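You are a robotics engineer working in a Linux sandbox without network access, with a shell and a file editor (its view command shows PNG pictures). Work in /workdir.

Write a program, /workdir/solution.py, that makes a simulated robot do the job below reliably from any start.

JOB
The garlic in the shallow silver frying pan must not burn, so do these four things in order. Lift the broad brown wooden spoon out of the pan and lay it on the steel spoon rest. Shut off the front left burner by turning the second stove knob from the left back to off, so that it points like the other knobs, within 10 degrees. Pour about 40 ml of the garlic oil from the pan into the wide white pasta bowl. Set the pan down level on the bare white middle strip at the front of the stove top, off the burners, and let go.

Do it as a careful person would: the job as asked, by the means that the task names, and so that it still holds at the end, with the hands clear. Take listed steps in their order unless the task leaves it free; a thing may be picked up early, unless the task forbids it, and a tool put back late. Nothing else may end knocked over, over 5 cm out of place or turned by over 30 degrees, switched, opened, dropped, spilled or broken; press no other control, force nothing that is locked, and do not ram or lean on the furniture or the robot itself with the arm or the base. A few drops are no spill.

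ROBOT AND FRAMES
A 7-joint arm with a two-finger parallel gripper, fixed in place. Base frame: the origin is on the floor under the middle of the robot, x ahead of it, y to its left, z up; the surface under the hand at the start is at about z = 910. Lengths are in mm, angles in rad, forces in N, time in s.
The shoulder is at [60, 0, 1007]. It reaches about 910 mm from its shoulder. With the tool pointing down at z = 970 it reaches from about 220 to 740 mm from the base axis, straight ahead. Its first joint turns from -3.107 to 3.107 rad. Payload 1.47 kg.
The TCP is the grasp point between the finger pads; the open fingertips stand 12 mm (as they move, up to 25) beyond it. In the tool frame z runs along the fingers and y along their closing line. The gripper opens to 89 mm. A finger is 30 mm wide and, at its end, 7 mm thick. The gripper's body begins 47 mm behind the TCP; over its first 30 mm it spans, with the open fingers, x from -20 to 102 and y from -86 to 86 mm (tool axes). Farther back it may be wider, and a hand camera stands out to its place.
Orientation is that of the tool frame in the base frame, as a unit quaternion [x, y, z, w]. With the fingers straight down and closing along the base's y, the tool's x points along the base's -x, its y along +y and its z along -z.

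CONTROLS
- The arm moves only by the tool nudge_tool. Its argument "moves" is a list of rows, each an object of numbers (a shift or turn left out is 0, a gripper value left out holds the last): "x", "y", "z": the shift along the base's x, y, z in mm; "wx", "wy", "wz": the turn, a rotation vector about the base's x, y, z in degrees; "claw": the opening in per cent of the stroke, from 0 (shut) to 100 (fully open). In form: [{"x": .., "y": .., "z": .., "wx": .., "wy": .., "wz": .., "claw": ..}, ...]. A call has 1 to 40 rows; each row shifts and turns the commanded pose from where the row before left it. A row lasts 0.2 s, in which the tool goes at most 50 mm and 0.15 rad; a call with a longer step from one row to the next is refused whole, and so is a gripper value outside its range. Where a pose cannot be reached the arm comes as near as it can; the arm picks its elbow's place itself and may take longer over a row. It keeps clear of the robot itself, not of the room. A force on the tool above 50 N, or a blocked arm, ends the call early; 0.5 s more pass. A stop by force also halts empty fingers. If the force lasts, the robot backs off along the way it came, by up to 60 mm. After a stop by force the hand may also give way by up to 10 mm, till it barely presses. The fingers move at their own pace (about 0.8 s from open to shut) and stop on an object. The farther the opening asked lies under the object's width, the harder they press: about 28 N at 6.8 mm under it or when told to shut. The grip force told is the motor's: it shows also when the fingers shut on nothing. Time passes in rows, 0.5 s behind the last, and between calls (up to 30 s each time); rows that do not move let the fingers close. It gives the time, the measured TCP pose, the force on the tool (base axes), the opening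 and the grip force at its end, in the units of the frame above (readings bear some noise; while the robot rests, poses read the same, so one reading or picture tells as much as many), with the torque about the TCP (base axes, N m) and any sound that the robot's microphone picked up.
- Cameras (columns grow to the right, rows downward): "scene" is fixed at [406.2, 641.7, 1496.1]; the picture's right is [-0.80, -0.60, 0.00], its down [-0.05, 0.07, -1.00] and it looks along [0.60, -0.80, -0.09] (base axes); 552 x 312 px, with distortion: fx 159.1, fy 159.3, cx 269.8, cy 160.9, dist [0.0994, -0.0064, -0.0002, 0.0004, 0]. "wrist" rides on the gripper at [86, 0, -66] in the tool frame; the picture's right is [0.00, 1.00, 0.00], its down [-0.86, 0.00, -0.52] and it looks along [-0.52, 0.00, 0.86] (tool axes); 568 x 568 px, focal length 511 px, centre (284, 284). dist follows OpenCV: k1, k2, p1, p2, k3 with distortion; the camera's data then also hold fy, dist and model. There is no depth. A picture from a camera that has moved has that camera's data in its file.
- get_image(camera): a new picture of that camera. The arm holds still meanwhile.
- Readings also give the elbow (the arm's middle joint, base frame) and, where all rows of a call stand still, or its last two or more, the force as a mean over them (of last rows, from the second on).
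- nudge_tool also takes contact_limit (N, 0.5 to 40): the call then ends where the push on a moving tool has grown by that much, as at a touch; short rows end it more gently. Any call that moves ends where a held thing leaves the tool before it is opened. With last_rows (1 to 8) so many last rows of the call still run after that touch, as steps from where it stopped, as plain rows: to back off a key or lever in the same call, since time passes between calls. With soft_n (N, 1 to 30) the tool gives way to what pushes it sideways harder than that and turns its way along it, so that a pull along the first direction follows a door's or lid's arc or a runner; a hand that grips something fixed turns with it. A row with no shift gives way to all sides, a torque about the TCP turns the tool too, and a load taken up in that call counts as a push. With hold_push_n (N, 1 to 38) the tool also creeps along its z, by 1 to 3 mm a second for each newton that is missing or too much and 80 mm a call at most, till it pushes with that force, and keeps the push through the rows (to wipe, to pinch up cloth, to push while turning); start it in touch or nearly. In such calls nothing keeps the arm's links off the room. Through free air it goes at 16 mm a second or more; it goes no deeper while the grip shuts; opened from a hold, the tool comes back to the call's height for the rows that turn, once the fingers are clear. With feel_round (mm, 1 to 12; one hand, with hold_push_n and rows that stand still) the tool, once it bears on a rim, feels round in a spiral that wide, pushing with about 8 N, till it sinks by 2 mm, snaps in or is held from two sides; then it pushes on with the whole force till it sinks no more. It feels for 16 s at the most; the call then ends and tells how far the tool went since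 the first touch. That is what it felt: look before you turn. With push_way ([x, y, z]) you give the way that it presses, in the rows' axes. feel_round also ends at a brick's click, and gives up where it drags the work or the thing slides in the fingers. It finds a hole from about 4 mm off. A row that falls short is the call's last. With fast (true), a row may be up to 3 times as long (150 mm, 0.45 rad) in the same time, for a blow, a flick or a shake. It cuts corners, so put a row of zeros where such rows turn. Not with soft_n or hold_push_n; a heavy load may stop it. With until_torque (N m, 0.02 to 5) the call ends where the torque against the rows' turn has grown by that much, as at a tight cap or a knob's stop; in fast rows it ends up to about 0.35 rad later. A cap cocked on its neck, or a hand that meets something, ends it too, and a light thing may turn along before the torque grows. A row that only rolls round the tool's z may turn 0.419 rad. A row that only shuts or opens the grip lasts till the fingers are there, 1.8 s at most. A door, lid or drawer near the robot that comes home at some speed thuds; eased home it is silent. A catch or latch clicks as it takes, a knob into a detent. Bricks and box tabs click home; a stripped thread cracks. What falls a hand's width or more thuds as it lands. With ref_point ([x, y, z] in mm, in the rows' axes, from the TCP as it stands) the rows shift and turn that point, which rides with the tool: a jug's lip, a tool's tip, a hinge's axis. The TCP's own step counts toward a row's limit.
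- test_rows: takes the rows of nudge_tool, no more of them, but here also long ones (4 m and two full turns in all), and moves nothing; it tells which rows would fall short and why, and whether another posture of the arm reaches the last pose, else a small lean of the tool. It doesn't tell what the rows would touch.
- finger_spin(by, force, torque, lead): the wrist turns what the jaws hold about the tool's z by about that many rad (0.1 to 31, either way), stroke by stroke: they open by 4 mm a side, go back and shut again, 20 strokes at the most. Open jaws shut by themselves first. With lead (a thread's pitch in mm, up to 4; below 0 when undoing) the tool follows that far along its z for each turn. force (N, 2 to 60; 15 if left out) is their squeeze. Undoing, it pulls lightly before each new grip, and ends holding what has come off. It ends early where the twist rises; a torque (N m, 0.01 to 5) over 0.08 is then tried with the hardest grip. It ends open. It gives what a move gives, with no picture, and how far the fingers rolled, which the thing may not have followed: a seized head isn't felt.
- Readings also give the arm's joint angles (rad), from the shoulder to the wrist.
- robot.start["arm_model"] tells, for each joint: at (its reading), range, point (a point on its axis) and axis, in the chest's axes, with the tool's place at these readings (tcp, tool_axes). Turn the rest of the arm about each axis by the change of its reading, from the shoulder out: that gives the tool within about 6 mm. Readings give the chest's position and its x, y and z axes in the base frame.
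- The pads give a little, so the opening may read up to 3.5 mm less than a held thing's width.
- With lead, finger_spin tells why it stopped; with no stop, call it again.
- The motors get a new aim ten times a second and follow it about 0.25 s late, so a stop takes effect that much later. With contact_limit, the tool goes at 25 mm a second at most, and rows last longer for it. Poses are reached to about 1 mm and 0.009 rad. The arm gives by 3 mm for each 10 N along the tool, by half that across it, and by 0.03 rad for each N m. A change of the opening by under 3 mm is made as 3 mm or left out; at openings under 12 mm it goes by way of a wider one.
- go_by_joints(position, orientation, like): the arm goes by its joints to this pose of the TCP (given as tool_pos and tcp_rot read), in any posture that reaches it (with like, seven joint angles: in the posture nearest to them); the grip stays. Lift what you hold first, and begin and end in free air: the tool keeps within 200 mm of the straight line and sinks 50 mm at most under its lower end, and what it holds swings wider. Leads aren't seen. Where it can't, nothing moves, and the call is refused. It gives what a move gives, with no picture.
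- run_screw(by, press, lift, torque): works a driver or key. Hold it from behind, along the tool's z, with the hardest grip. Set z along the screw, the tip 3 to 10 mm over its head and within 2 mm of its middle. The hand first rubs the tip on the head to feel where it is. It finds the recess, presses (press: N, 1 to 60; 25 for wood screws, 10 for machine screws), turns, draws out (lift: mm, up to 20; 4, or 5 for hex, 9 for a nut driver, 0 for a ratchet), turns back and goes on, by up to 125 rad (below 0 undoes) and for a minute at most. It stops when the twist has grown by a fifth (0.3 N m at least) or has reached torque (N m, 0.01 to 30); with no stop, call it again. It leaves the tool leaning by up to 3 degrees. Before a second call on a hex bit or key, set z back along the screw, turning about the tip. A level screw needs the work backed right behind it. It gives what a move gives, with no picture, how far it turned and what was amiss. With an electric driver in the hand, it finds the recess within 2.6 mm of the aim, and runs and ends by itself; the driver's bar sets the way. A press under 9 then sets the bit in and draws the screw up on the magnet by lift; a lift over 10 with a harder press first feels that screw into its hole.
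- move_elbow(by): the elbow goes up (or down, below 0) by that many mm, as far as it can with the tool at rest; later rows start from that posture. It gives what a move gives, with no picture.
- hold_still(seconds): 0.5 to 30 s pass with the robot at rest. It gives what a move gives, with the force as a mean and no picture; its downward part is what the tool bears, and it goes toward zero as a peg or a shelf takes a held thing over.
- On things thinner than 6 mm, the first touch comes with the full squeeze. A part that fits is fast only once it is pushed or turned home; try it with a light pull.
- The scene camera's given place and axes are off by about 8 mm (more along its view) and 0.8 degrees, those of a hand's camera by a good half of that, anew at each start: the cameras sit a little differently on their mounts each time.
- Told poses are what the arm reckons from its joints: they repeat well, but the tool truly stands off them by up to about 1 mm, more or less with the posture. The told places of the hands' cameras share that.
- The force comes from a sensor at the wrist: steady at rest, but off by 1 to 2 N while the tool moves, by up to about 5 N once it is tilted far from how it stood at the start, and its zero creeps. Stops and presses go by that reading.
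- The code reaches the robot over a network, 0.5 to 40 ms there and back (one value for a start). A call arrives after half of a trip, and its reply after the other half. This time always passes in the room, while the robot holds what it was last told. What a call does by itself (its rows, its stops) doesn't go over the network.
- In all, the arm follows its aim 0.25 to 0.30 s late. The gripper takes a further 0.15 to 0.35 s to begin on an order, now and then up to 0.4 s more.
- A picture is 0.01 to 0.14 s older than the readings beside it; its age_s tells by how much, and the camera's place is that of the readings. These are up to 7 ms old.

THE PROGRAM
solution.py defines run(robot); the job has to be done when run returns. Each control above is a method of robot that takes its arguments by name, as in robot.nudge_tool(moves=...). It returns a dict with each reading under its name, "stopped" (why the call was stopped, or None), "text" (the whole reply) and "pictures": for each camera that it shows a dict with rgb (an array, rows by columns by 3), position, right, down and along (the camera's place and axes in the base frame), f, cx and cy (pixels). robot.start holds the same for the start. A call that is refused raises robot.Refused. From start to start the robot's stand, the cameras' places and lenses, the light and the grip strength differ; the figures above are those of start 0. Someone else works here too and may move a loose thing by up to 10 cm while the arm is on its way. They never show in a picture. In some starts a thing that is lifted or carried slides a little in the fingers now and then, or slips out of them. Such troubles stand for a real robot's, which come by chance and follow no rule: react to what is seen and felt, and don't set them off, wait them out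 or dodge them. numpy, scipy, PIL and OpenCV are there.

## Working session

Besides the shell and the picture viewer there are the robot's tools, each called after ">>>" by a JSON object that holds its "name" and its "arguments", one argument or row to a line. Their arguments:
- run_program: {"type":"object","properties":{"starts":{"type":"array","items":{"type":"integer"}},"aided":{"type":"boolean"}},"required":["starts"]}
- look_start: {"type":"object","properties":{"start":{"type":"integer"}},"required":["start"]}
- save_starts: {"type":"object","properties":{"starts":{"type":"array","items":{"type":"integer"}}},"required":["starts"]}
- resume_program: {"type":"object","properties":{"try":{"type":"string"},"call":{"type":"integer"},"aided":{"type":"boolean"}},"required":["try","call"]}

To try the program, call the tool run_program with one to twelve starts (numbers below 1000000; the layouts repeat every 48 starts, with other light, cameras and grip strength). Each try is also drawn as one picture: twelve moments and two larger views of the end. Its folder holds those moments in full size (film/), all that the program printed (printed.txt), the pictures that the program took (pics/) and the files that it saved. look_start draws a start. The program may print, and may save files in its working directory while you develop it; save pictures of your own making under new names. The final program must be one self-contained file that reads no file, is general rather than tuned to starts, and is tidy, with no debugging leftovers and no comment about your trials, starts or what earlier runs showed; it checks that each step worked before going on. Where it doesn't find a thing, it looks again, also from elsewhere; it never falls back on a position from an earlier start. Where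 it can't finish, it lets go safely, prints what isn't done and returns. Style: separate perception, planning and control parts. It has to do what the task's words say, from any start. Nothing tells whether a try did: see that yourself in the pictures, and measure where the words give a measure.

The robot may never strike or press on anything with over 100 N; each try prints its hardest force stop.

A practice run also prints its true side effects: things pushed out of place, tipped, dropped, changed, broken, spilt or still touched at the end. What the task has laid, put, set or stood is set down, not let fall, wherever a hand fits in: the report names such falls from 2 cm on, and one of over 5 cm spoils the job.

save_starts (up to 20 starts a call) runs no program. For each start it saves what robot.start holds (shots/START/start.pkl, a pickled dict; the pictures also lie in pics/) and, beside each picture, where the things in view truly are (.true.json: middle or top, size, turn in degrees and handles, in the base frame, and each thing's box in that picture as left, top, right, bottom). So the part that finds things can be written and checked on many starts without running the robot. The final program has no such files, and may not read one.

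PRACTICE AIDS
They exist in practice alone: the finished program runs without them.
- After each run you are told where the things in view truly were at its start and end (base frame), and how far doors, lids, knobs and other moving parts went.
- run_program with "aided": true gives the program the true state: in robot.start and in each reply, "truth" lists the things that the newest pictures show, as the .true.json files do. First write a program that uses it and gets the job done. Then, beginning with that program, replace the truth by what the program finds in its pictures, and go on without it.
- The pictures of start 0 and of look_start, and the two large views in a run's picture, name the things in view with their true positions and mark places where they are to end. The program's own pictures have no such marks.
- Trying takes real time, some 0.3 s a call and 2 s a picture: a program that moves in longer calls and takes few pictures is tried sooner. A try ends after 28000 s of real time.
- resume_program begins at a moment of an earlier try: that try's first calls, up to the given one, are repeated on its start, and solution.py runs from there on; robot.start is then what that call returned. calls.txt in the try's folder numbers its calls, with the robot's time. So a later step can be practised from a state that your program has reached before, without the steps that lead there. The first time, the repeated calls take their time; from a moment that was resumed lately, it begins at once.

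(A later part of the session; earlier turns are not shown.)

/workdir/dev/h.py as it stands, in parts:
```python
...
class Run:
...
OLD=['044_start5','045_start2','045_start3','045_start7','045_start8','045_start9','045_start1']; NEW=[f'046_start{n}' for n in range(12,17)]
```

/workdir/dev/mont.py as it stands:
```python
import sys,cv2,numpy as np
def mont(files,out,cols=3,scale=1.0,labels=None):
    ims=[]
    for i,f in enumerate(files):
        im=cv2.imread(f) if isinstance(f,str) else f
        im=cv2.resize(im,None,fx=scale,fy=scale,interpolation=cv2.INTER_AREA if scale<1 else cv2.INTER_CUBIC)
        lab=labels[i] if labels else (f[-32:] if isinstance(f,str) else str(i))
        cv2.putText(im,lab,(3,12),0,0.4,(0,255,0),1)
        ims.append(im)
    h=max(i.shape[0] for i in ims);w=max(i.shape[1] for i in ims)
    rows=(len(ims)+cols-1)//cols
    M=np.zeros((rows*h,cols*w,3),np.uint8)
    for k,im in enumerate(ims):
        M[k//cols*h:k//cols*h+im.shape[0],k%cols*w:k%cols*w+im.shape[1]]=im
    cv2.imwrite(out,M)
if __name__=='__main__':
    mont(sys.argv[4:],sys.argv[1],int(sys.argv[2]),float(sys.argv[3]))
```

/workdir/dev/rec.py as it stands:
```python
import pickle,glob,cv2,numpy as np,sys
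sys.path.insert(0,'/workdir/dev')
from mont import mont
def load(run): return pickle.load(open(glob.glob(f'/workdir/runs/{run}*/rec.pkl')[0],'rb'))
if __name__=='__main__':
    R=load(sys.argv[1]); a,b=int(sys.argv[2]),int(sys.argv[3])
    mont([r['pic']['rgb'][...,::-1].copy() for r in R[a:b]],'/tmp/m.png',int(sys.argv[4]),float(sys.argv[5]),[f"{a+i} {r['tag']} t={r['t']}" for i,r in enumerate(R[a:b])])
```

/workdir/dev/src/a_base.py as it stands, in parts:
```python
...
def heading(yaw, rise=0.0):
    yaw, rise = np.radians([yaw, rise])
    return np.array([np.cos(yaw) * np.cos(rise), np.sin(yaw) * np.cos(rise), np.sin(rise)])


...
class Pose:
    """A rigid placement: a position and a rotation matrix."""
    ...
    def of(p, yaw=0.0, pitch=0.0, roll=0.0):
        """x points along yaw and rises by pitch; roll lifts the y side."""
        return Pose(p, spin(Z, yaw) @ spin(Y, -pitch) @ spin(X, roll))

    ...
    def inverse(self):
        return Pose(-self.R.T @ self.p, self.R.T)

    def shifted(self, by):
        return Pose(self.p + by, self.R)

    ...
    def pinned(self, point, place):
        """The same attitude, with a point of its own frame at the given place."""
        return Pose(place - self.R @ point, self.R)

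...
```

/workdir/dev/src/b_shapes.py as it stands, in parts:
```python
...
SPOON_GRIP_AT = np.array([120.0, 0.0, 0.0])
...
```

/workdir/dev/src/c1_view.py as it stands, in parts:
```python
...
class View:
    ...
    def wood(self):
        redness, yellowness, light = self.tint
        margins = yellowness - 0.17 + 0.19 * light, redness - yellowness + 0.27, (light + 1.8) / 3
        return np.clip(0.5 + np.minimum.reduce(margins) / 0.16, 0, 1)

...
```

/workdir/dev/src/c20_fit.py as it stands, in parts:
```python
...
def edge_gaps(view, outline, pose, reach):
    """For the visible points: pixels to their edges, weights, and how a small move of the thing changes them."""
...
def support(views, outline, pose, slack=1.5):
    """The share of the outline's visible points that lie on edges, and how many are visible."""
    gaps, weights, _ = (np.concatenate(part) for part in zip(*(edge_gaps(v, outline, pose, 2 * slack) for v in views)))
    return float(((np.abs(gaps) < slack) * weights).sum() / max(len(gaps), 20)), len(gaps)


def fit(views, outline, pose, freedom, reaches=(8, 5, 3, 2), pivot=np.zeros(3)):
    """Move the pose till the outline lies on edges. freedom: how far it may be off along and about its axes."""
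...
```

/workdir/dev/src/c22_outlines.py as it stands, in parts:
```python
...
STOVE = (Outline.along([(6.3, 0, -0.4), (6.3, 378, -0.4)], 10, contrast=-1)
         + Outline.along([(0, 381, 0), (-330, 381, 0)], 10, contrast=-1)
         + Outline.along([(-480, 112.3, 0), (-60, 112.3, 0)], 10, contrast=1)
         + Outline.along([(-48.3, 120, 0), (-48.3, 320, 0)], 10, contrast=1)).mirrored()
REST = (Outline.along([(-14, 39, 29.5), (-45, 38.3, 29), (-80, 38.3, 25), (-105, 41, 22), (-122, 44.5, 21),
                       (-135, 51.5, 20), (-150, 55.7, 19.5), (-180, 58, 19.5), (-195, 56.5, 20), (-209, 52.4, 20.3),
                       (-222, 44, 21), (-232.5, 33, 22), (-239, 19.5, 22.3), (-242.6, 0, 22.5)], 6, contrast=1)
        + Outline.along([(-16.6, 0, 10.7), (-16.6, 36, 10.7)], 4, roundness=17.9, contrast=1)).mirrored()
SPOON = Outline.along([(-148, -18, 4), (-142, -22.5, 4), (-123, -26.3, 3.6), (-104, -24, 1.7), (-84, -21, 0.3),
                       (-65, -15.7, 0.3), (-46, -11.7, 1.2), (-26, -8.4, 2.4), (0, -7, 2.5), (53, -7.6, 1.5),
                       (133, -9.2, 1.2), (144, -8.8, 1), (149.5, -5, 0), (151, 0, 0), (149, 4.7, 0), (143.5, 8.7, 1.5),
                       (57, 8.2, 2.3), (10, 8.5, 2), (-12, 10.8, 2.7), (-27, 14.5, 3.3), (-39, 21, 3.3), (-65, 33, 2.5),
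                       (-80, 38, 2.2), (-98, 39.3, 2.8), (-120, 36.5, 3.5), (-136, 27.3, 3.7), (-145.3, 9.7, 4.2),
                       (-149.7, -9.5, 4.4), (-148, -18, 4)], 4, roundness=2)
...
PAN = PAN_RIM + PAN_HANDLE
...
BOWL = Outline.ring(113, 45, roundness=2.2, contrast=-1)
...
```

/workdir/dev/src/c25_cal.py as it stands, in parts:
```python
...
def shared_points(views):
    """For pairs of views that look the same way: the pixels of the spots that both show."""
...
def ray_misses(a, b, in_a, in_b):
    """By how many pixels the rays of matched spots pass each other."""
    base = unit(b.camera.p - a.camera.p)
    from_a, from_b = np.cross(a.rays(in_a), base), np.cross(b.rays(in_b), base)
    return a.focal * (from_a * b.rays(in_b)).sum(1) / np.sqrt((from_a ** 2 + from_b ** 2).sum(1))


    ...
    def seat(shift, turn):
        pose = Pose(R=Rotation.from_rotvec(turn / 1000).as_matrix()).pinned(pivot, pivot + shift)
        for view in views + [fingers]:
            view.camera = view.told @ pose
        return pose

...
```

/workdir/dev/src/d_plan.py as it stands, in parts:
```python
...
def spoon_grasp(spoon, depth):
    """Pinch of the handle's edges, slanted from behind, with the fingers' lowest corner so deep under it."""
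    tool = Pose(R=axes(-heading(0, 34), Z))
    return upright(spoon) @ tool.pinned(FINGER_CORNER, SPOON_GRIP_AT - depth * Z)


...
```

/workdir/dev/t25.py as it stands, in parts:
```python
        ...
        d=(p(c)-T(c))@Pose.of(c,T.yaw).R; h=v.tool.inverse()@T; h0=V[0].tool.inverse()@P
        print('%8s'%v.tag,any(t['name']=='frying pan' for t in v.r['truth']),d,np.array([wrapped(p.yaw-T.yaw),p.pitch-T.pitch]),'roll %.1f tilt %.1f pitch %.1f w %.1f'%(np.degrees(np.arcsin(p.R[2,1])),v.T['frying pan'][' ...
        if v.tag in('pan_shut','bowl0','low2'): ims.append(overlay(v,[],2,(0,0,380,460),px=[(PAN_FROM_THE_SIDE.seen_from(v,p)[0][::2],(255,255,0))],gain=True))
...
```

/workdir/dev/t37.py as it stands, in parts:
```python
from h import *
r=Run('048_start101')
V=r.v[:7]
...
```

View /tmp/m.png

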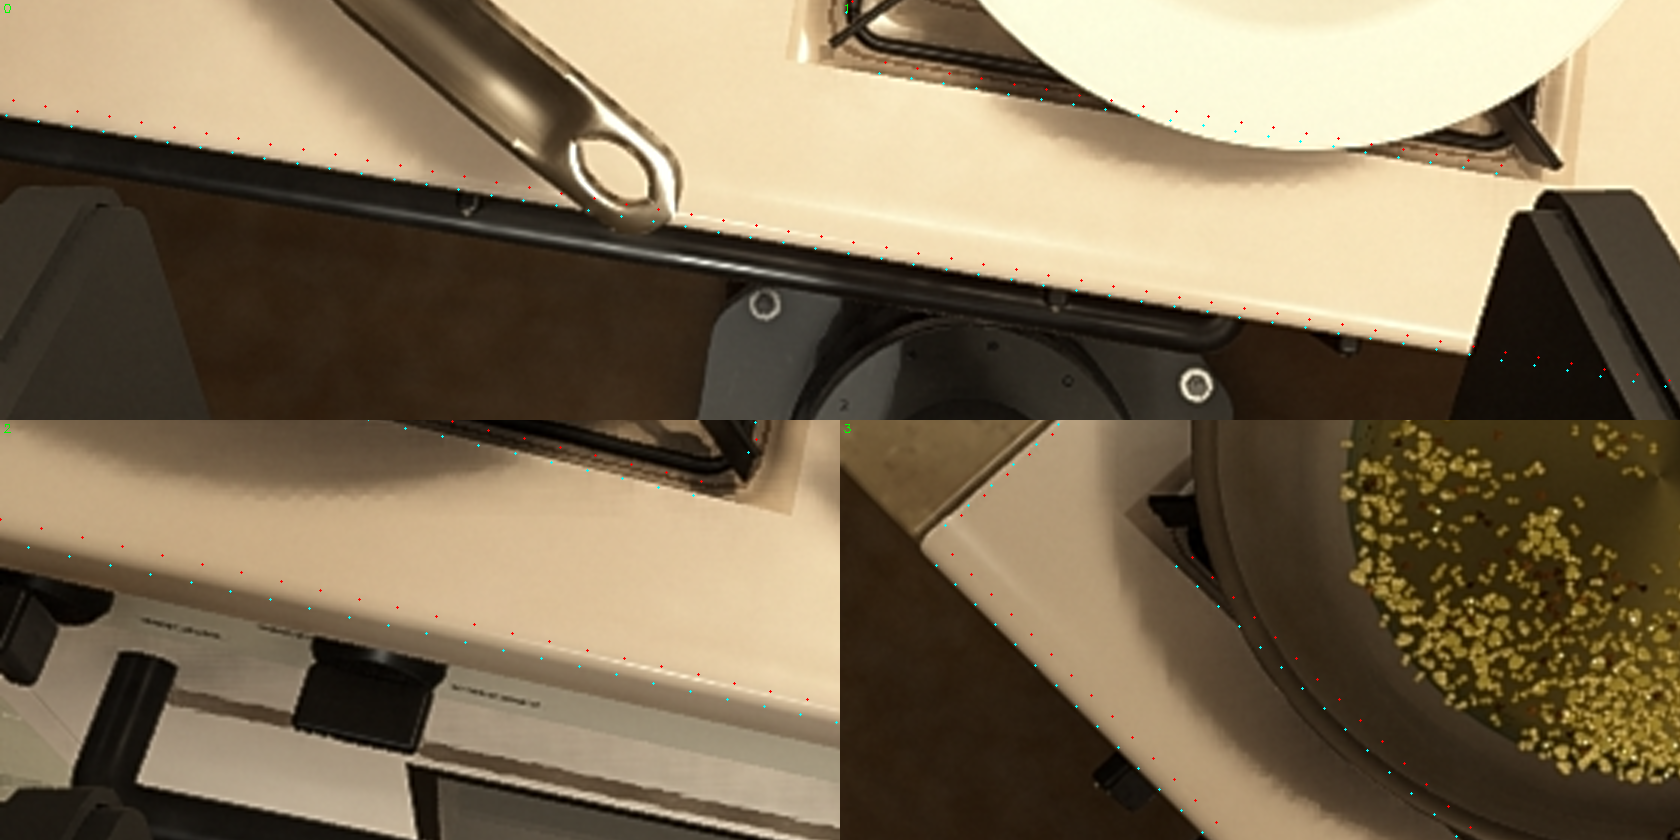

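```bash
cd /workdir; python3 - <<'E'
import json,glob,numpy as np,os
np.set_printoptions(precision=0,suppress=True,linewidth=200)
for d in sorted(glob.glob('shots/*'),key=lambda s:int(s.split('/')[1])):
    T={}
    for f in glob.glob(d+'/**/*.true.json',recursive=True):
        j=json.load(open(f)); j=j if isinstance(j,list) else j.get('things',j)
        for t in j: T[t['name']]=t
    n=int(d.split('/')[1])
    if n==0: print(list(T)); print(T.get('stove middle strip'))
    if n>20 and n<48: continue
    s=T.get('stove middle strip')
    o=np.array(s['top']) if s else np.zeros(3)
    print(n,o,s and s['yaw'],*[(k[:5],(np.array(T[k]['centre'])-o)[:2].round().tolist(),round(T[k]['yaw'])) for k in ('frying pan','wooden spoon','spoon rest','pasta bowl') if k in T])
E
grep -v pan_in_hand runs/048_start100/log.txt | head -40
```

```text
['wooden spoon', 'spoon rest', 'front left burner knob', 'frying pan', 'pasta bowl', 'stove middle strip', 'burner grate', 'stock pot lid', 'stock pot', 'oven knob']
{'name': 'stove middle strip', 'top': [281.0, -435.0, 914.0], 'size': [194.0, 250.0], 'yaw': 180.0}
0 [ 281. -435.  914.] 180.0 ('fryin', [127.0, 6.0], 152) ('woode', [88.0, -17.0], 147) ('spoon', [-29.0, -276.0], -91) ('pasta', [-219.0, -34.0], 180)
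1 [ 281. -535.  914.] 180.0 ('fryin', [127.0, 6.0], 152) ('woode', [88.0, -17.0], 147) ('spoon', [-29.0, -276.0], -91) ('pasta', [-219.0, -34.0], 180)
2 [ 331. -435.  914.] 180.0 ('fryin', [127.0, 6.0], 152) ('woode', [88.0, -17.0], 147) ('spoon', [-29.0, -276.0], -91) ('pasta', [-219.0, -34.0], 180)
3 [ 381. -485.  914.] 180.0 ('fryin', [127.0, 6.0], 152) ('woode', [88.0, -17.0], 147) ('spoon', [-29.0, -276.0], -91) ('pasta', [-219.0, -34.0], 180)
4 [ 331. -485.  914.] 180.0 ('fryin', [127.0, 6.0], 152) ('woode', [88.0, -17.0], 147) ('spoon', [-29.0, -276.0], -91) ('pasta', [-219.0, -34.0], 180)
5 [ 281. -435.  914.] 180.0 ('fryin', [127.0, 6.0], 152) ('woode', [88.0, -17.0], 147) ('spoon', [-29.0, -276.0], -91) ('pasta', [-219.0, -34.0], 180)
6 [ 281. -535.  914.] 180.0 ('fryin', [127.0, 6.0], 152) ('woode', [88.0, -17.0], 147) ('spoon', [-29.0, -276.0], -91) ('pasta', [-219.0, -34.0], 180)
7 [ 331. -435.  914.] 180.0 ('fryin', [127.0, 6.0], 152) ('woode', [88.0, -17.0], 147) ('spoon', [-29.0, -276.0], -91) ('pasta', [-219.0, -34.0], 180)
8 [ 381. -485.  914.] 180.0 ('fryin', [127.0, 6.0], 152) ('woode', [88.0, -17.0], 147) ('spoon', [-29.0, -276.0], -91) ('pasta', [-219.0, -34.0], 180)
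9 [ 331. -485.  914.] 180.0 ('fryin', [127.0, 6.0], 152) ('woode', [88.0, -17.0], 147) ('spoon', [-29.0, -276.0], -91) ('pasta', [-219.0, -34.0], 180)
10 [ 281. -435.  914.] 180.0 ('fryin', [127.0, 6.0], 152) ('woode', [88.0, -17.0], 147) ('spoon', [-29.0, -276.0], -91) ('pasta', [-219.0, -34.0], 180)
11 [ 281. -535.  914.] 180.0 ('fryin', [127.0, 6.0], 152) ('woode', [88.0, -17.0], 147) ('spoon', [-29.0, -276.0], -91) ('pasta', [-219.0, -34.0], 180)
12 [ 331. -435.  914.] 180.0 ('fryin', [127.0, 6.0], 152) ('woode', [88.0, -17.0], 147) ('spoon', [-29.0, -276.0], -91) ('pasta', [-219.0, -34.0], 180)
13 [ 381. -485.  914.] 180.0 ('fryin', [127.0, 6.0], 152) ('woode', [88.0, -17.0], 147) ('spoon', [-29.0, -276.0], -91) ('pasta', [-219.0, -34.0], 180)
14 [ 331. -485.  914.] 180.0 ('fryin', [127.0, 6.0], 152) ('woode', [88.0, -17.0], 147) ('spoon', [-29.0, -276.0], -91) ('pasta', [-219.0, -34.0], 180)
15 [ 281. -435.  914.] 180.0 ('fryin', [127.0, 6.0], 152) ('woode', [88.0, -17.0], 147) ('spoon', [-29.0, -276.0], -91) ('pasta', [-219.0, -34.0], 180)
16 [ 281. -535.  914.] 180.0 ('fryin', [127.0, 6.0], 152) ('woode', [88.0, -17.0], 147) ('spoon', [-29.0, -276.0], -91) ('pasta', [-219.0, -34.0], 180)
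17 [ 331. -435.  914.] 180.0 ('fryin', [127.0, 6.0], 152) ('woode', [88.0, -17.0], 147) ('spoon', [-29.0, -276.0], -91) ('pasta', [-219.0, -34.0], 180)
18 [ 381. -485.  914.] 180.0 ('fryin', [127.0, 6.0], 152) ('woode', [88.0, -17.0], 147) ('spoon', [-29.0, -276.0], -91) ('pasta', [-219.0, -34.0], 180)
19 [ 331. -485.  914.] 180.0 ('fryin', [127.0, 6.0], 152) ('woode', [88.0, -17.0], 147) ('spoon', [-29.0, -276.0], -91) ('pasta', [-219.0, -34.0], 180)
20 [ 281. -435.  914.] 180.0 ('fryin', [127.0, 6.0], 152) ('woode', [88.0, -17.0], 147) ('spoon', [-29.0, -276.0], -91) ('pasta', [-219.0, -34.0], 180)
48 [ 281. -435.  914.] 180.0 ('fryin', [127.0, 6.0], 152) ('woode', [88.0, -17.0], 147) ('spoon', [-29.0, -276.0], -91) ('pasta', [-219.0, -34.0], 180)
49 [ 281. -535.  914.] 180.0 ('fryin', [127.0, 6.0], 152) ('woode', [88.0, -17.0], 147) ('spoon', [-29.0, -276.0], -91) ('pasta', [-219.0, -34.0], 180)
50 [ 331. -435.  914.] 180.0 ('fryin', [127.0, 6.0], 152) ('woode', [88.0, -17.0], 147) ('spoon', [-29.0, -276.0], -91) ('pasta', [-219.0, -34.0], 180)
96 [ 281. -435.  914.] 180.0 ('fryin', [127.0, 6.0], 152) ('woode', [88.0, -17.0], 147) ('spoon', [-29.0, -276.0], -91) ('pasta', [-219.0, -34.0], 180)
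97 [ 281. -535.  914.] 180.0 ('fryin', [127.0, 6.0], 152) ('woode', [88.0, -17.0], 147) ('spoon', [-29.0, -276.0], -91) ('pasta', [-219.0, -34.0], 180)
1000 [ 331. -485.  914.] 180.0 ('fryin', [127.0, 6.0], 152) ('woode', [88.0, -17.0], 147) ('spoon', [-29.0, -276.0], -91) ('pasta', [-219.0, -34.0], 180)
1001 [ 331. -485.  914.] 180.0 ('fryin', [127.0, 6.0], 152) ('woode', [88.0, -17.0], 147) ('spoon', [-29.0, -276.0], -91) ('pasta', [-219.0, -34.0], 180)
0.0 brightest_bearing -80.0 []
5.1 #1 find_stove STOVE 0.53/0.20 312 OK [ 335.6 -353.   914. ] 90.5 0.0 0.0 w 88.8 fz -0.1
15.7 #6 refine_stove STOVE 0.63/0.30 910 OK [ 331.5 -356.3  914. ] 90.0 0.0 0.0 w 88.8 fz 0.1
15.7 #6 find_spoon SPOON 0.75/0.30 598 OK [ 422.  -497.9  985.1] 147.0 17.5 17.7 w 88.8 fz 0.1
15.7 #6 find_rest REST 0.64/0.35 318 OK [ 303.7 -638.3  914. ] 89.3 0.0 0.0 w 88.8 fz 0.1
15.7 #6 find_pan PAN 0.87/0.30 671 OK [ 547.6 -527.2  934. ] 151.8 0.0 0.0 w 88.8 fz 0.1
21.8 #7 spoon_still_at SPOON 0.78/0.40 164 OK [ 422.5 -497.7  985.9] 147.2 17.4 17.6 w 32.1 fz -0.1
38.1 #10 rest_still_at REST 0.51/0.28 57 OK [ 304.  -638.6  914.1] 89.4 0.0 0.0 w 21.6 fz -0.7
41.5 STOP stopped in row 5: the force on the tool changed by as much as was aske [ 0.2 -0.5  0.7]
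47.5 #11 spoon_near SPOON 0.80/0.40 164 OK [ 293.9 -752.6  946.2] 94.4 2.6 4.1 w 88.8 fz -0.3
51.5 #13 find_knob KNOB 0.73/0.40 64 OK [ 536.2 -357.   838.9] -0.0 1.7 90.0 w 88.8 fz 0.0
53.5 #14 find_knob KNOB 0.71/0.40 128 OK [ 535.9 -357.9  839.1] -0.0 -1.6 90.0 w 27.3 fz -0.2
63.3 STOP stopped in row 19: the torque grew by the amount asked; the commanded  [-0.9  0.5 -0.2]
66.8 #15 find_knob KNOB 0.66/0.40 64 OK [ 535.4 -359.7  837.4] -0.0 88.7 90.0 w 32.4 fz -0.2
76.2 #18 find_bowl BOWL 0.88/0.30 136 OK [ 111.6 -520.3  934. ] 0.0 0.0 0.0 w 88.3 fz -0.2
76.2 #18 find_pan PAN 0.84/0.30 552 OK [ 547.6 -527.5  934.5] 151.7 0.0 0.0 w 88.3 fz -0.2
79.6 #19 pan_still_at PAN_FROM_THE_SIDE 0.62/0.40 218 OK [ 547.8 -527.8  935.5] 151.8 0.0 0.0 w 52.4 fz -0.1
81.8 #20 pan_still_at PAN_FROM_THE_SIDE 0.64/0.40 433 OK [ 547.8 -527.6  935.2] 151.1 0.0 0.0 w 52.4 fz -0.1
98.4 #23 find_bowl BOWL 0.75/0.30 118 OK [ 106.5 -521.8  934. ] 0.0 0.0 0.0 w 35.9 fz -10.1
98.4 oil_in_bowl 0.0 []
98.4 next_tilt 36.8 []
125.9 #29 find_bowl BOWL 0.70/0.30 118 OK [ 106.5 -522.1  934. ] 0.0 0.0 0.0 w 34.8 fz -9.6
125.9 oil_in_bowl 21.2 []
125.9 next_tilt 39.3 [np.float64(35.82107795352879), np.float64(21.159999999999744)]
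153.7 #35 find_bowl BOWL 0.67/0.30 118 OK [ 106.3 -522.1  934. ] 0.0 0.0 0.0 w 32.7 fz -9.5
153.7 oil_in_bowl 33.6 []
153.7 next_tilt 38.7 [np.float64(37.601531052056636), np.float64(33.57999999999969)]
181.6 #41 find_bowl BOWL 0.69/0.30 118 OK [ 106.7 -521.7  934. ] 0.0 0.0 0.0 w 31.6 fz -9.8
181.6 oil_in_bowl 37.3 []
190.9 STOP stopped in row 3: the force on the tool changed by as much as was aske [ 0.4 -0.5 -8.4]
205.7 #46 pan_near PAN 0.77/0.40 341 OK [ 333.8 -462.8  914. ] 121.3 -0.7 0.9 w 88.8 fz 0.0
205.7 joints [-1.4 -0.7 -1.3  1.4 -2.2  0.1 -1.2] [0.2 0.8 0.8 2.6 1.  2.2 2.7]
```

```bash
cd /workdir/dev; cat >> h.py <<'E'
LAY=[(281,-435),(281,-535),(331,-435),(381,-485),(331,-485)]
def lay(name):
    n=int(name.split('start')[1]); o=np.r_[LAY[n%48%5],914.0]
    c=o+[127,6,0]; pan=Pose.of((0,0,0),152).pinned(np.array([101.5,0,0]),c).shifted(20*Z)
    return dict(stove=Pose.of(o+[0,128,0],90),pan=pan,bowl=Pose(o+[-219,-34,20]),rest=Pose.of(o+[-29,-276,0]+heading(89)*122,89))
def reseat(V,seat):
    for v in V: v.camera=v.told@seat
E
cat > t38.py <<'E'
from h import *
for n in sys.argv[1:] or ['048_start101','048_start100']+NEW+OLD[:6]:
    r=Run(n); V=[v for v in r.v if v.tag[:4] in('scan','surv') or v.tag.endswith('survey')]; T=lay(n)
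    out=[]
    for k,o in (('stove',STOVE),('pan',PAN),('bowl',BOWL),('rest',REST)):
        p=fit(V,o,T[k],(6,6,0,0,0,1.5 if k!='bowl' else 0),(10,7,5,3,2)); out.append('%s %s %.2f'%(k,(p.p-T[k].p)[:2],support(V,o,p)[0]))
    pairs=shared_points(V)
    print(n,len(V),r.seat.p,Rotation.from_matrix(r.seat.R).as_rotvec(degrees=True).round(2).tolist(),*out)
    if len(sys.argv)>1:
        for a,b,ia,ib in pairs:
            m=ray_misses(a,b,ia,ib); k=np.abs(m)<3
            print(V.index(a),V.index(b),len(m),k.sum(),np.median(m[k]).round(2),m[k].std().round(2))
E
python3 t38.py; python3 t38.py 048_start101
```

```text
048_start101 7 [ 1.7 -1.2  4.6] [0.07, -0.35, -0.39] stove [1.  4.1] 0.58 pan [1.4 4.1] 0.79 bowl [1.5 1.9] 0.82 rest [3.5 5.3] 0.49
048_start100 7 [-2.  -0.4 -4.2] [0.16, 0.66, 0.43] stove [0.5 0.7] 0.64 pan [-0.  -0.6] 0.84 bowl [-0.2 -0.5] 0.89 rest [-0.5  0.8] 0.65
046_start12 7 [ 4.7 -1.   3.6] [0.14, 0.03, -0.61] stove [1.1 1.4] 0.49 pan [1.4 0.9] 0.78 bowl [1.5 0. ] 0.92 rest [2.4 1.8] 0.62
046_start13 7 [-1.5  2.5 -9.9] [0.27, 0.41, -0.6] stove [0.5 1.1] 0.54 pan [ 0.4 -0.7] 0.72 bowl [-0.7  0.1] 0.90 rest [-0.5 -0.2] 0.58
046_start14 7 [2.6 4.7 3.8] [0.53, 0.16, 0.18] stove [ 0.6 -0.3] 0.60 pan [-0.8 -2. ] 0.84 bowl [-0.9 -0.9] 0.91 rest [-0.8 -0.4] 0.73
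046_start15 7 [-0.7 -1.  -6. ] [-0.56, 0.57, 0.04] stove [-0.8  2.4] 0.44 pan [-2.3 -0. ] 0.68 bowl [-1.6  2.6] 0.77 rest [-2.9  3. ] 0.54
046_start16 7 [-1.7 -3.9  3.7] [0.01, 0.03, -0.14] stove [-1.2  0.5] 0.64 pan [-1.2 -0.3] 0.81 bowl [-1.6 -1. ] 0.83 rest [-1.2 -0. ] 0.67
044_start5 7 [-4.8  2.4 -2.4] [-0.34, 0.07, 0.18] stove [ 1.  -0.4] 0.56 pan [ 0.4 -2.7] 0.80 bowl [-0.3 -0.9] 0.78 rest [-0.2 -0.5] 0.63
045_start2 7 [ 3.2 -1.9 -6.6] [0.61, -0.01, -0.6] stove [1.4 0.1] 0.58 pan [3.3 1.4] 0.72 bowl [ 2.3 -3.7] 0.60 rest [ 5.8 -2.5] 0.46
045_start3 7 [-1.4 -0.9  2.4] [-0.16, 0.18, -0.05] stove [-1.  -0.5] 0.69 pan [-1.1 -1.6] 0.84 bowl [-1.2 -1.4] 0.87 rest [-1.2 -0.2] 0.69
045_start7 7 [-5.2  4.6  3.5] [-0.15, -0.29, -0.14] stove [1.6 0.3] 0.65 pan [ 1.5 -1. ] 0.83 bowl [ 0.9 -1. ] 0.95 rest [1.5 0.1] 0.65
045_start8 7 [-2.8 -2.2 -2.2] [0.57, 0.14, -0.26] stove [-1.3  0.3] 0.66 pan [-1.8 -1.3] 0.87 bowl [-1.6 -0.5] 0.97 rest [-1.5  0.7] 0.74
045_start9 7 [-0.  -0.3  3.3] [-0.15, -0.24, -0.11] stove [0.2 1.9] 0.66 pan [-0.5  0.8] 0.85 bowl [0.3 1. ] 0.93 rest [0.6 2.8] 0.68
048_start101 7 [ 1.7 -1.2  4.6] [0.07, -0.35, -0.39] stove [1.  4.1] 0.58 pan [1.4 4.1] 0.79 bowl [1.5 1.9] 0.82 rest [3.5 5.3] 0.49
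0 1 16 3 -0.95 0.09
0 2 26 4 -0.1 0.43
0 3 25 2 -0.34 0.01
0 4 24 0 nan nan
0 5 18 0 nan nan
0 6 14 1 2.94 0.0
1 2 85 68 0.33 0.76
1 3 113 92 -1.39 0.91
1 4 52 38 -0.23 0.48
1 5 160 147 -0.01 0.21
1 6 171 161 -0.05 0.38
2 3 84 66 1.15 0.92
2 4 26 4 0.03 0.93
2 5 27 12 -0.35 0.71
2 6 81 48 0.25 0.97
3 4 34 6 -0.6 0.75
3 5 51 20 -0.82 0.52
3 6 54 32 1.48 0.33
4 5 138 124 -0.27 0.48
4 6 20 5 -1.11 0.6
5 6 94 85 -0.34 0.5
numpy/_core/fromnumeric.py:3860: RuntimeWarning: Mean of empty slice.
  return _methods._mean(a, axis=axis, dtype=dtype,
numpy/_core/_methods.py:144: RuntimeWarning: invalid value encountered in scalar divide
  ret = ret.dtype.type(ret / rcount)
numpy/_core/_methods.py:222: RuntimeWarning: Degrees of freedom <= 0 for slice
  ret = _var(a, axis=axis, dtype=dtype, out=out, ddof=ddof,
numpy/_core/_methods.py:180: RuntimeWarning: invalid value encountered in divide
  arrmean = um.true_divide(arrmean, div, out=arrmean,
numpy/_core/_methods.py:214: RuntimeWarning: invalid value encountered in scalar divide
  ret = ret.dtype.type(ret / rcount)
```

```bash
cd /workdir; python3 dev/rec.py 048_start101 8 17 5 0.65; cat runs/048_start101/printed.txt | head -20
```

```text
Done: the spoon lies on its rest
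Trouble: the knob does not show
Trouble: the knob does not show
Trouble: the knob does not show
Trouble: the pan has been moved
Trouble: the pan has been moved
Trouble: the fingers do not pass the pan's handle
Trouble: the fingers do not pass the pan's handle
Trouble: the fingers do not pass the pan's handle
Trouble: the pan has been moved
Trouble: the fingers do not pass the pan's handle
Not done: shutting off the burner
Not done: pouring the oil
Not done: setting the pan on the strip
```

View /tmp/m.png

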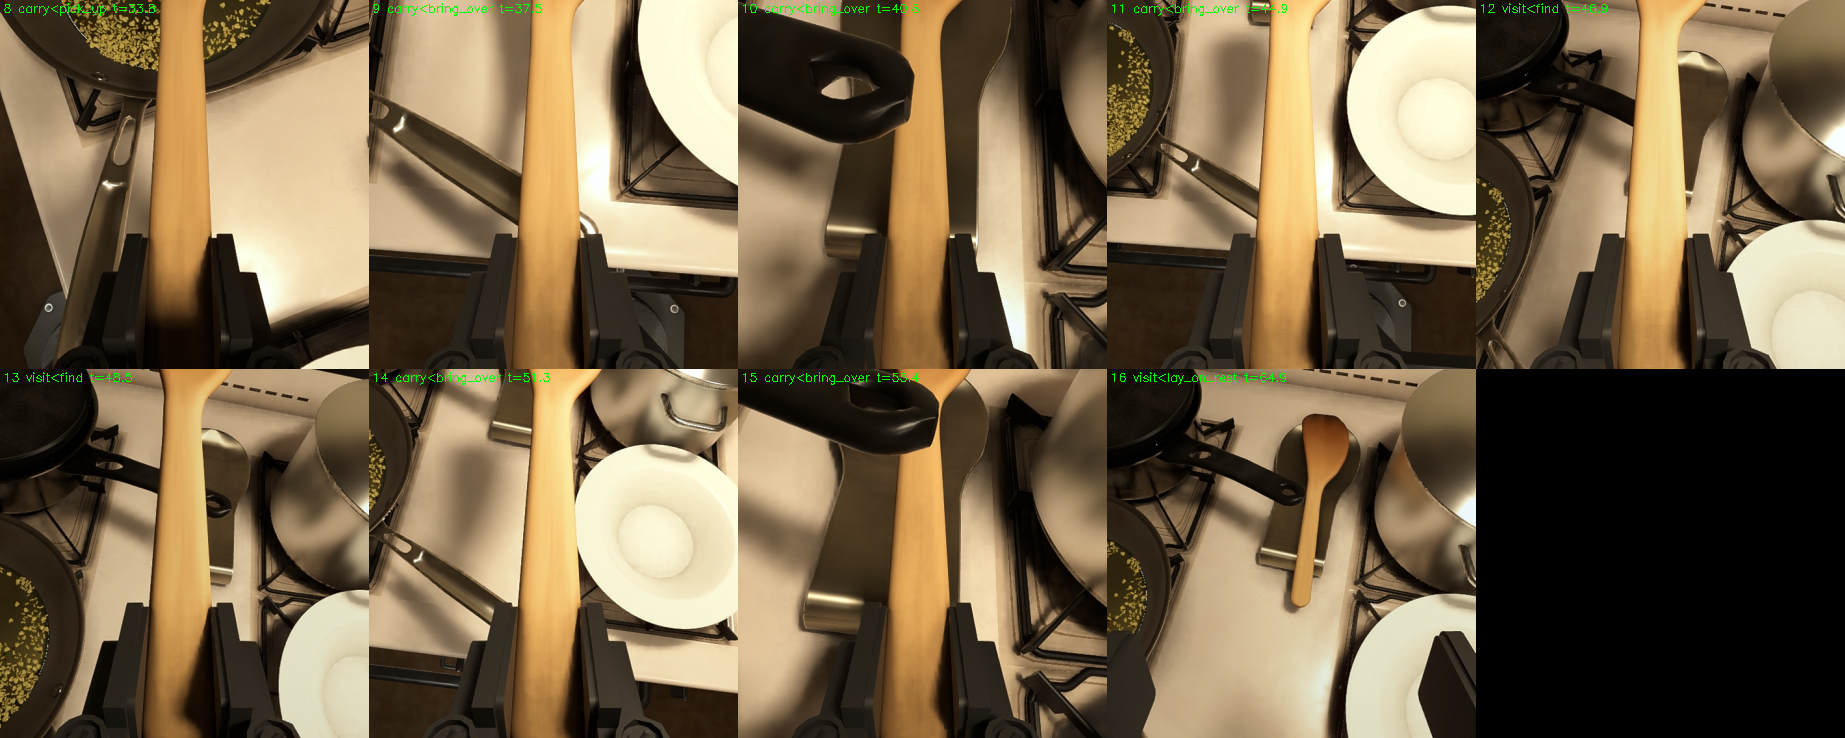

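```bash
cd /workdir/dev; cat > t39.py <<'E'
from h import *
r=Run('048_start101')
sp=Pose.of((372.3,-446.8,983.4),147.7,17.8)
held=spoon_grasp(sp,22).inverse()@sp
for i in range(8,16):
    v=r.v[i]; e=v.tool@held; print(i,'w',v.jaw_width,'pitch %.1f'%e.pitch)
    rows=[]
    for droop in (-5,0,5,10,15):
        row=[]
        for slide in (-40,-30,-20,-10,0,10):
            g=e@Pose.of((0,0,0),pitch=droop).pinned(SPOON_GRIP_AT,SPOON_GRIP_AT-slide*X)
            p=fit([v],SPOON,g,(0,1,5,2,0,1.5),(10,6,4,3,2),SPOON_GRIP_AT)
            gaps,w,_=edge_gaps(v,SPOON,p,4)
            row.append('%.2f(%+.0f)'%(np.minimum(np.abs(gaps),2)[w>0.5].mean(),e.inverse()(p(SPOON_GRIP_AT))[2]))
        if i in (9,11,13,14): print('  ',droop,*row)
E
python3 t39.py; sed -n 1,200p ../runs/048_start101/calls.txt | cut -c1-160 | sed -n 22,40p
```

```text
8 w 21.8 pitch 17.9
9 w 21.8 pitch 17.2
   -5 0.89(-1) 0.67(+0) 0.63(-0) 0.97(-1) 1.01(-1) 1.07(-2)
   0 1.00(+0) 0.87(+1) 0.94(+0) 0.74(-1) 0.82(-2) 1.04(-3)
   5 1.24(+4) 1.05(+3) 0.71(+3) 0.70(+3) 0.69(+1) 0.58(-0)
   10 1.08(+1) 1.74(+6) 1.20(+7) 1.07(+7) 0.91(+6) 0.75(+5)
   15 1.15(+0) 1.29(+1) 0.90(+2) 0.93(+1) 0.97(+4) 1.52(+5)
10 w 21.8 pitch 6.6
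11 w 21.8 pitch 16.7
   -5 1.11(-0) 1.04(+1) 0.97(+0) 0.86(-0) 0.76(-0) 0.83(-1)
   0 1.01(+0) 1.12(+1) 0.84(+1) 0.89(-0) 0.84(-1) 0.83(-2)
   5 0.99(+3) 0.80(+3) 0.66(+2) 0.78(+4) 0.69(-1) 0.47(+0)
   10 1.44(+4) 0.93(+8) 0.71(+7) 0.75(+6) 0.80(+6) 0.65(+2)
   15 1.44(+1) 1.17(+2) 0.98(+1) 0.93(+4) 0.94(+4) 1.18(+5)
12 w 21.8 pitch 0.9
13 w 21.8 pitch -0.0
   -5 1.19(-1) 1.09(+1) 1.01(+0) 0.82(-0) 0.87(-0) 0.90(-1)
   0 1.07(+0) 1.06(+3) 0.84(+1) 0.83(-0) 0.92(-1) 0.91(-2)
   5 0.76(+1) 1.09(+2) 1.07(+4) 0.88(+1) 0.85(-0) 0.88(-2)
   10 0.96(+1) 1.05(+2) 0.86(+2) 1.09(+4) 0.94(+1) 0.57(+0)
   15 1.00(+2) 1.48(+3) 1.20(+7) 1.00(+6) 0.73(+5) 1.07(+4)
14 w 21.8 pitch 6.0
   -5 1.12(-2) 1.19(+1) 1.22(-0) 1.05(-0) 0.99(-2) 0.92(-2)
   0 1.15(+1) 1.13(+2) 0.98(+1) 1.01(+1) 1.00(-1) 0.99(-2)
   5 1.21(+3) 1.01(+4) 0.94(+5) 0.96(+2) 0.94(-0) 0.93(-1)
   10 0.96(+3) 1.05(+3) 0.98(+4) 1.02(+5) 0.85(+1) 0.77(+2)
   15 1.33(+1) 1.27(+3) 1.19(+2) 1.33(+4) 0.86(+5) 0.97(+5)
15 w 21.8 pitch -3.8
22 31.8 s nudge_tool
23 33.8 s nudge_tool
24 33.8 s get_image
25 37.5 s nudge_tool
26 37.6 s get_image
27 40.8 s nudge_tool
28 40.8 s get_image
29 44.9 s nudge_tool
30 44.9 s get_image
31 46.9 s nudge_tool
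32 46.9 s get_image
33 48.5 s nudge_tool
34 48.6 s get_image
35 51.3 s nudge_tool
36 51.3 s get_image
37 55.4 s nudge_tool
38 55.4 s get_image
39 57.5 s nudge_tool
40 58.8 s nudge_tool
```

```bash
cd /workdir/dev; cat > t40.py <<'E'
from h import *
def prof(v,rows):
    out=[]
    for y in rows:
        w=v.wood[y]; c=275
        if w[c]<0.5: out.append('   --   '); continue
        a=c
        while w[a]>0.5 and a>0: a-=1
        b=c
        while w[b]>0.5 and b<560: b+=1
        out.append('%3d-%3d:%2d'%(a,b,b-a))
    return out
for n,idx in (('048_start101',range(8,16)),('048_start100',range(8,11))):
  r=Run(n)
  for i in idx: print(i,*prof(r.v[i],(2,20,40,70,100,150,200,250,300,350)))
r=Run('048_start101')
mont([r.v[i].rgb[:,170:400,::-1].copy() for i in (8,9,10,11,13,14)],'/tmp/m.png',6,1.3)
E
python3 t40.py
```

```text
8 246-317:71 246-314:68 246-311:65 244-313:69 244-314:70 241-316:75 238-318:80 235-320:85 232-322:90 230-324:94
9 250-328:78 249-316:67 248-312:64 248-311:63 246-312:66 242-315:73 239-317:78 236-319:83 233-322:89 230-325:95
10 250-342:92 252-324:72 251-315:64 251-312:61 265-313:48 268-316:48 240-319:79 238-322:84 234-324:90 232-325:93
11 248-342:94 250-324:74 250-301:51 249-297:48 248-311:63 244-314:70 240-316:76 237-319:82 233-321:88 230-324:94
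12 246-354:108 251-337:86 252-299:47    --    250-279:29    --       --       --       --    269-285:16
13 246-357:111 249-344:95 253-323:70 252-310:58 251-308:57 247-311:64 243-314:71 241-317:76 237-321:84 234-324:90
14 244-358:114 248-344:96 251-325:74 250-310:60 249-309:60 246-313:67 242-317:75 238-318:80 234-323:89 231-325:94
15 244-357:113 273-343:70    --       --       --    246-315:69 242-318:76 238-321:83 233-324:91 232-326:94
8 252-324:72 252-318:66 253-315:62 253-315:62 252-319:67 250-320:70 249-323:74 248-326:78 246-329:83 247-331:84
9 254-323:69 254-317:63 254-315:61 254-315:61 253-317:64 251-320:69 249-323:74 248-326:78 245-329:84 244-331:87
10 256-322:66 256-316:60 256-314:58 256-314:58 255-316:61 253-320:67 251-323:72 249-326:77 248-329:81 248-331:83
```

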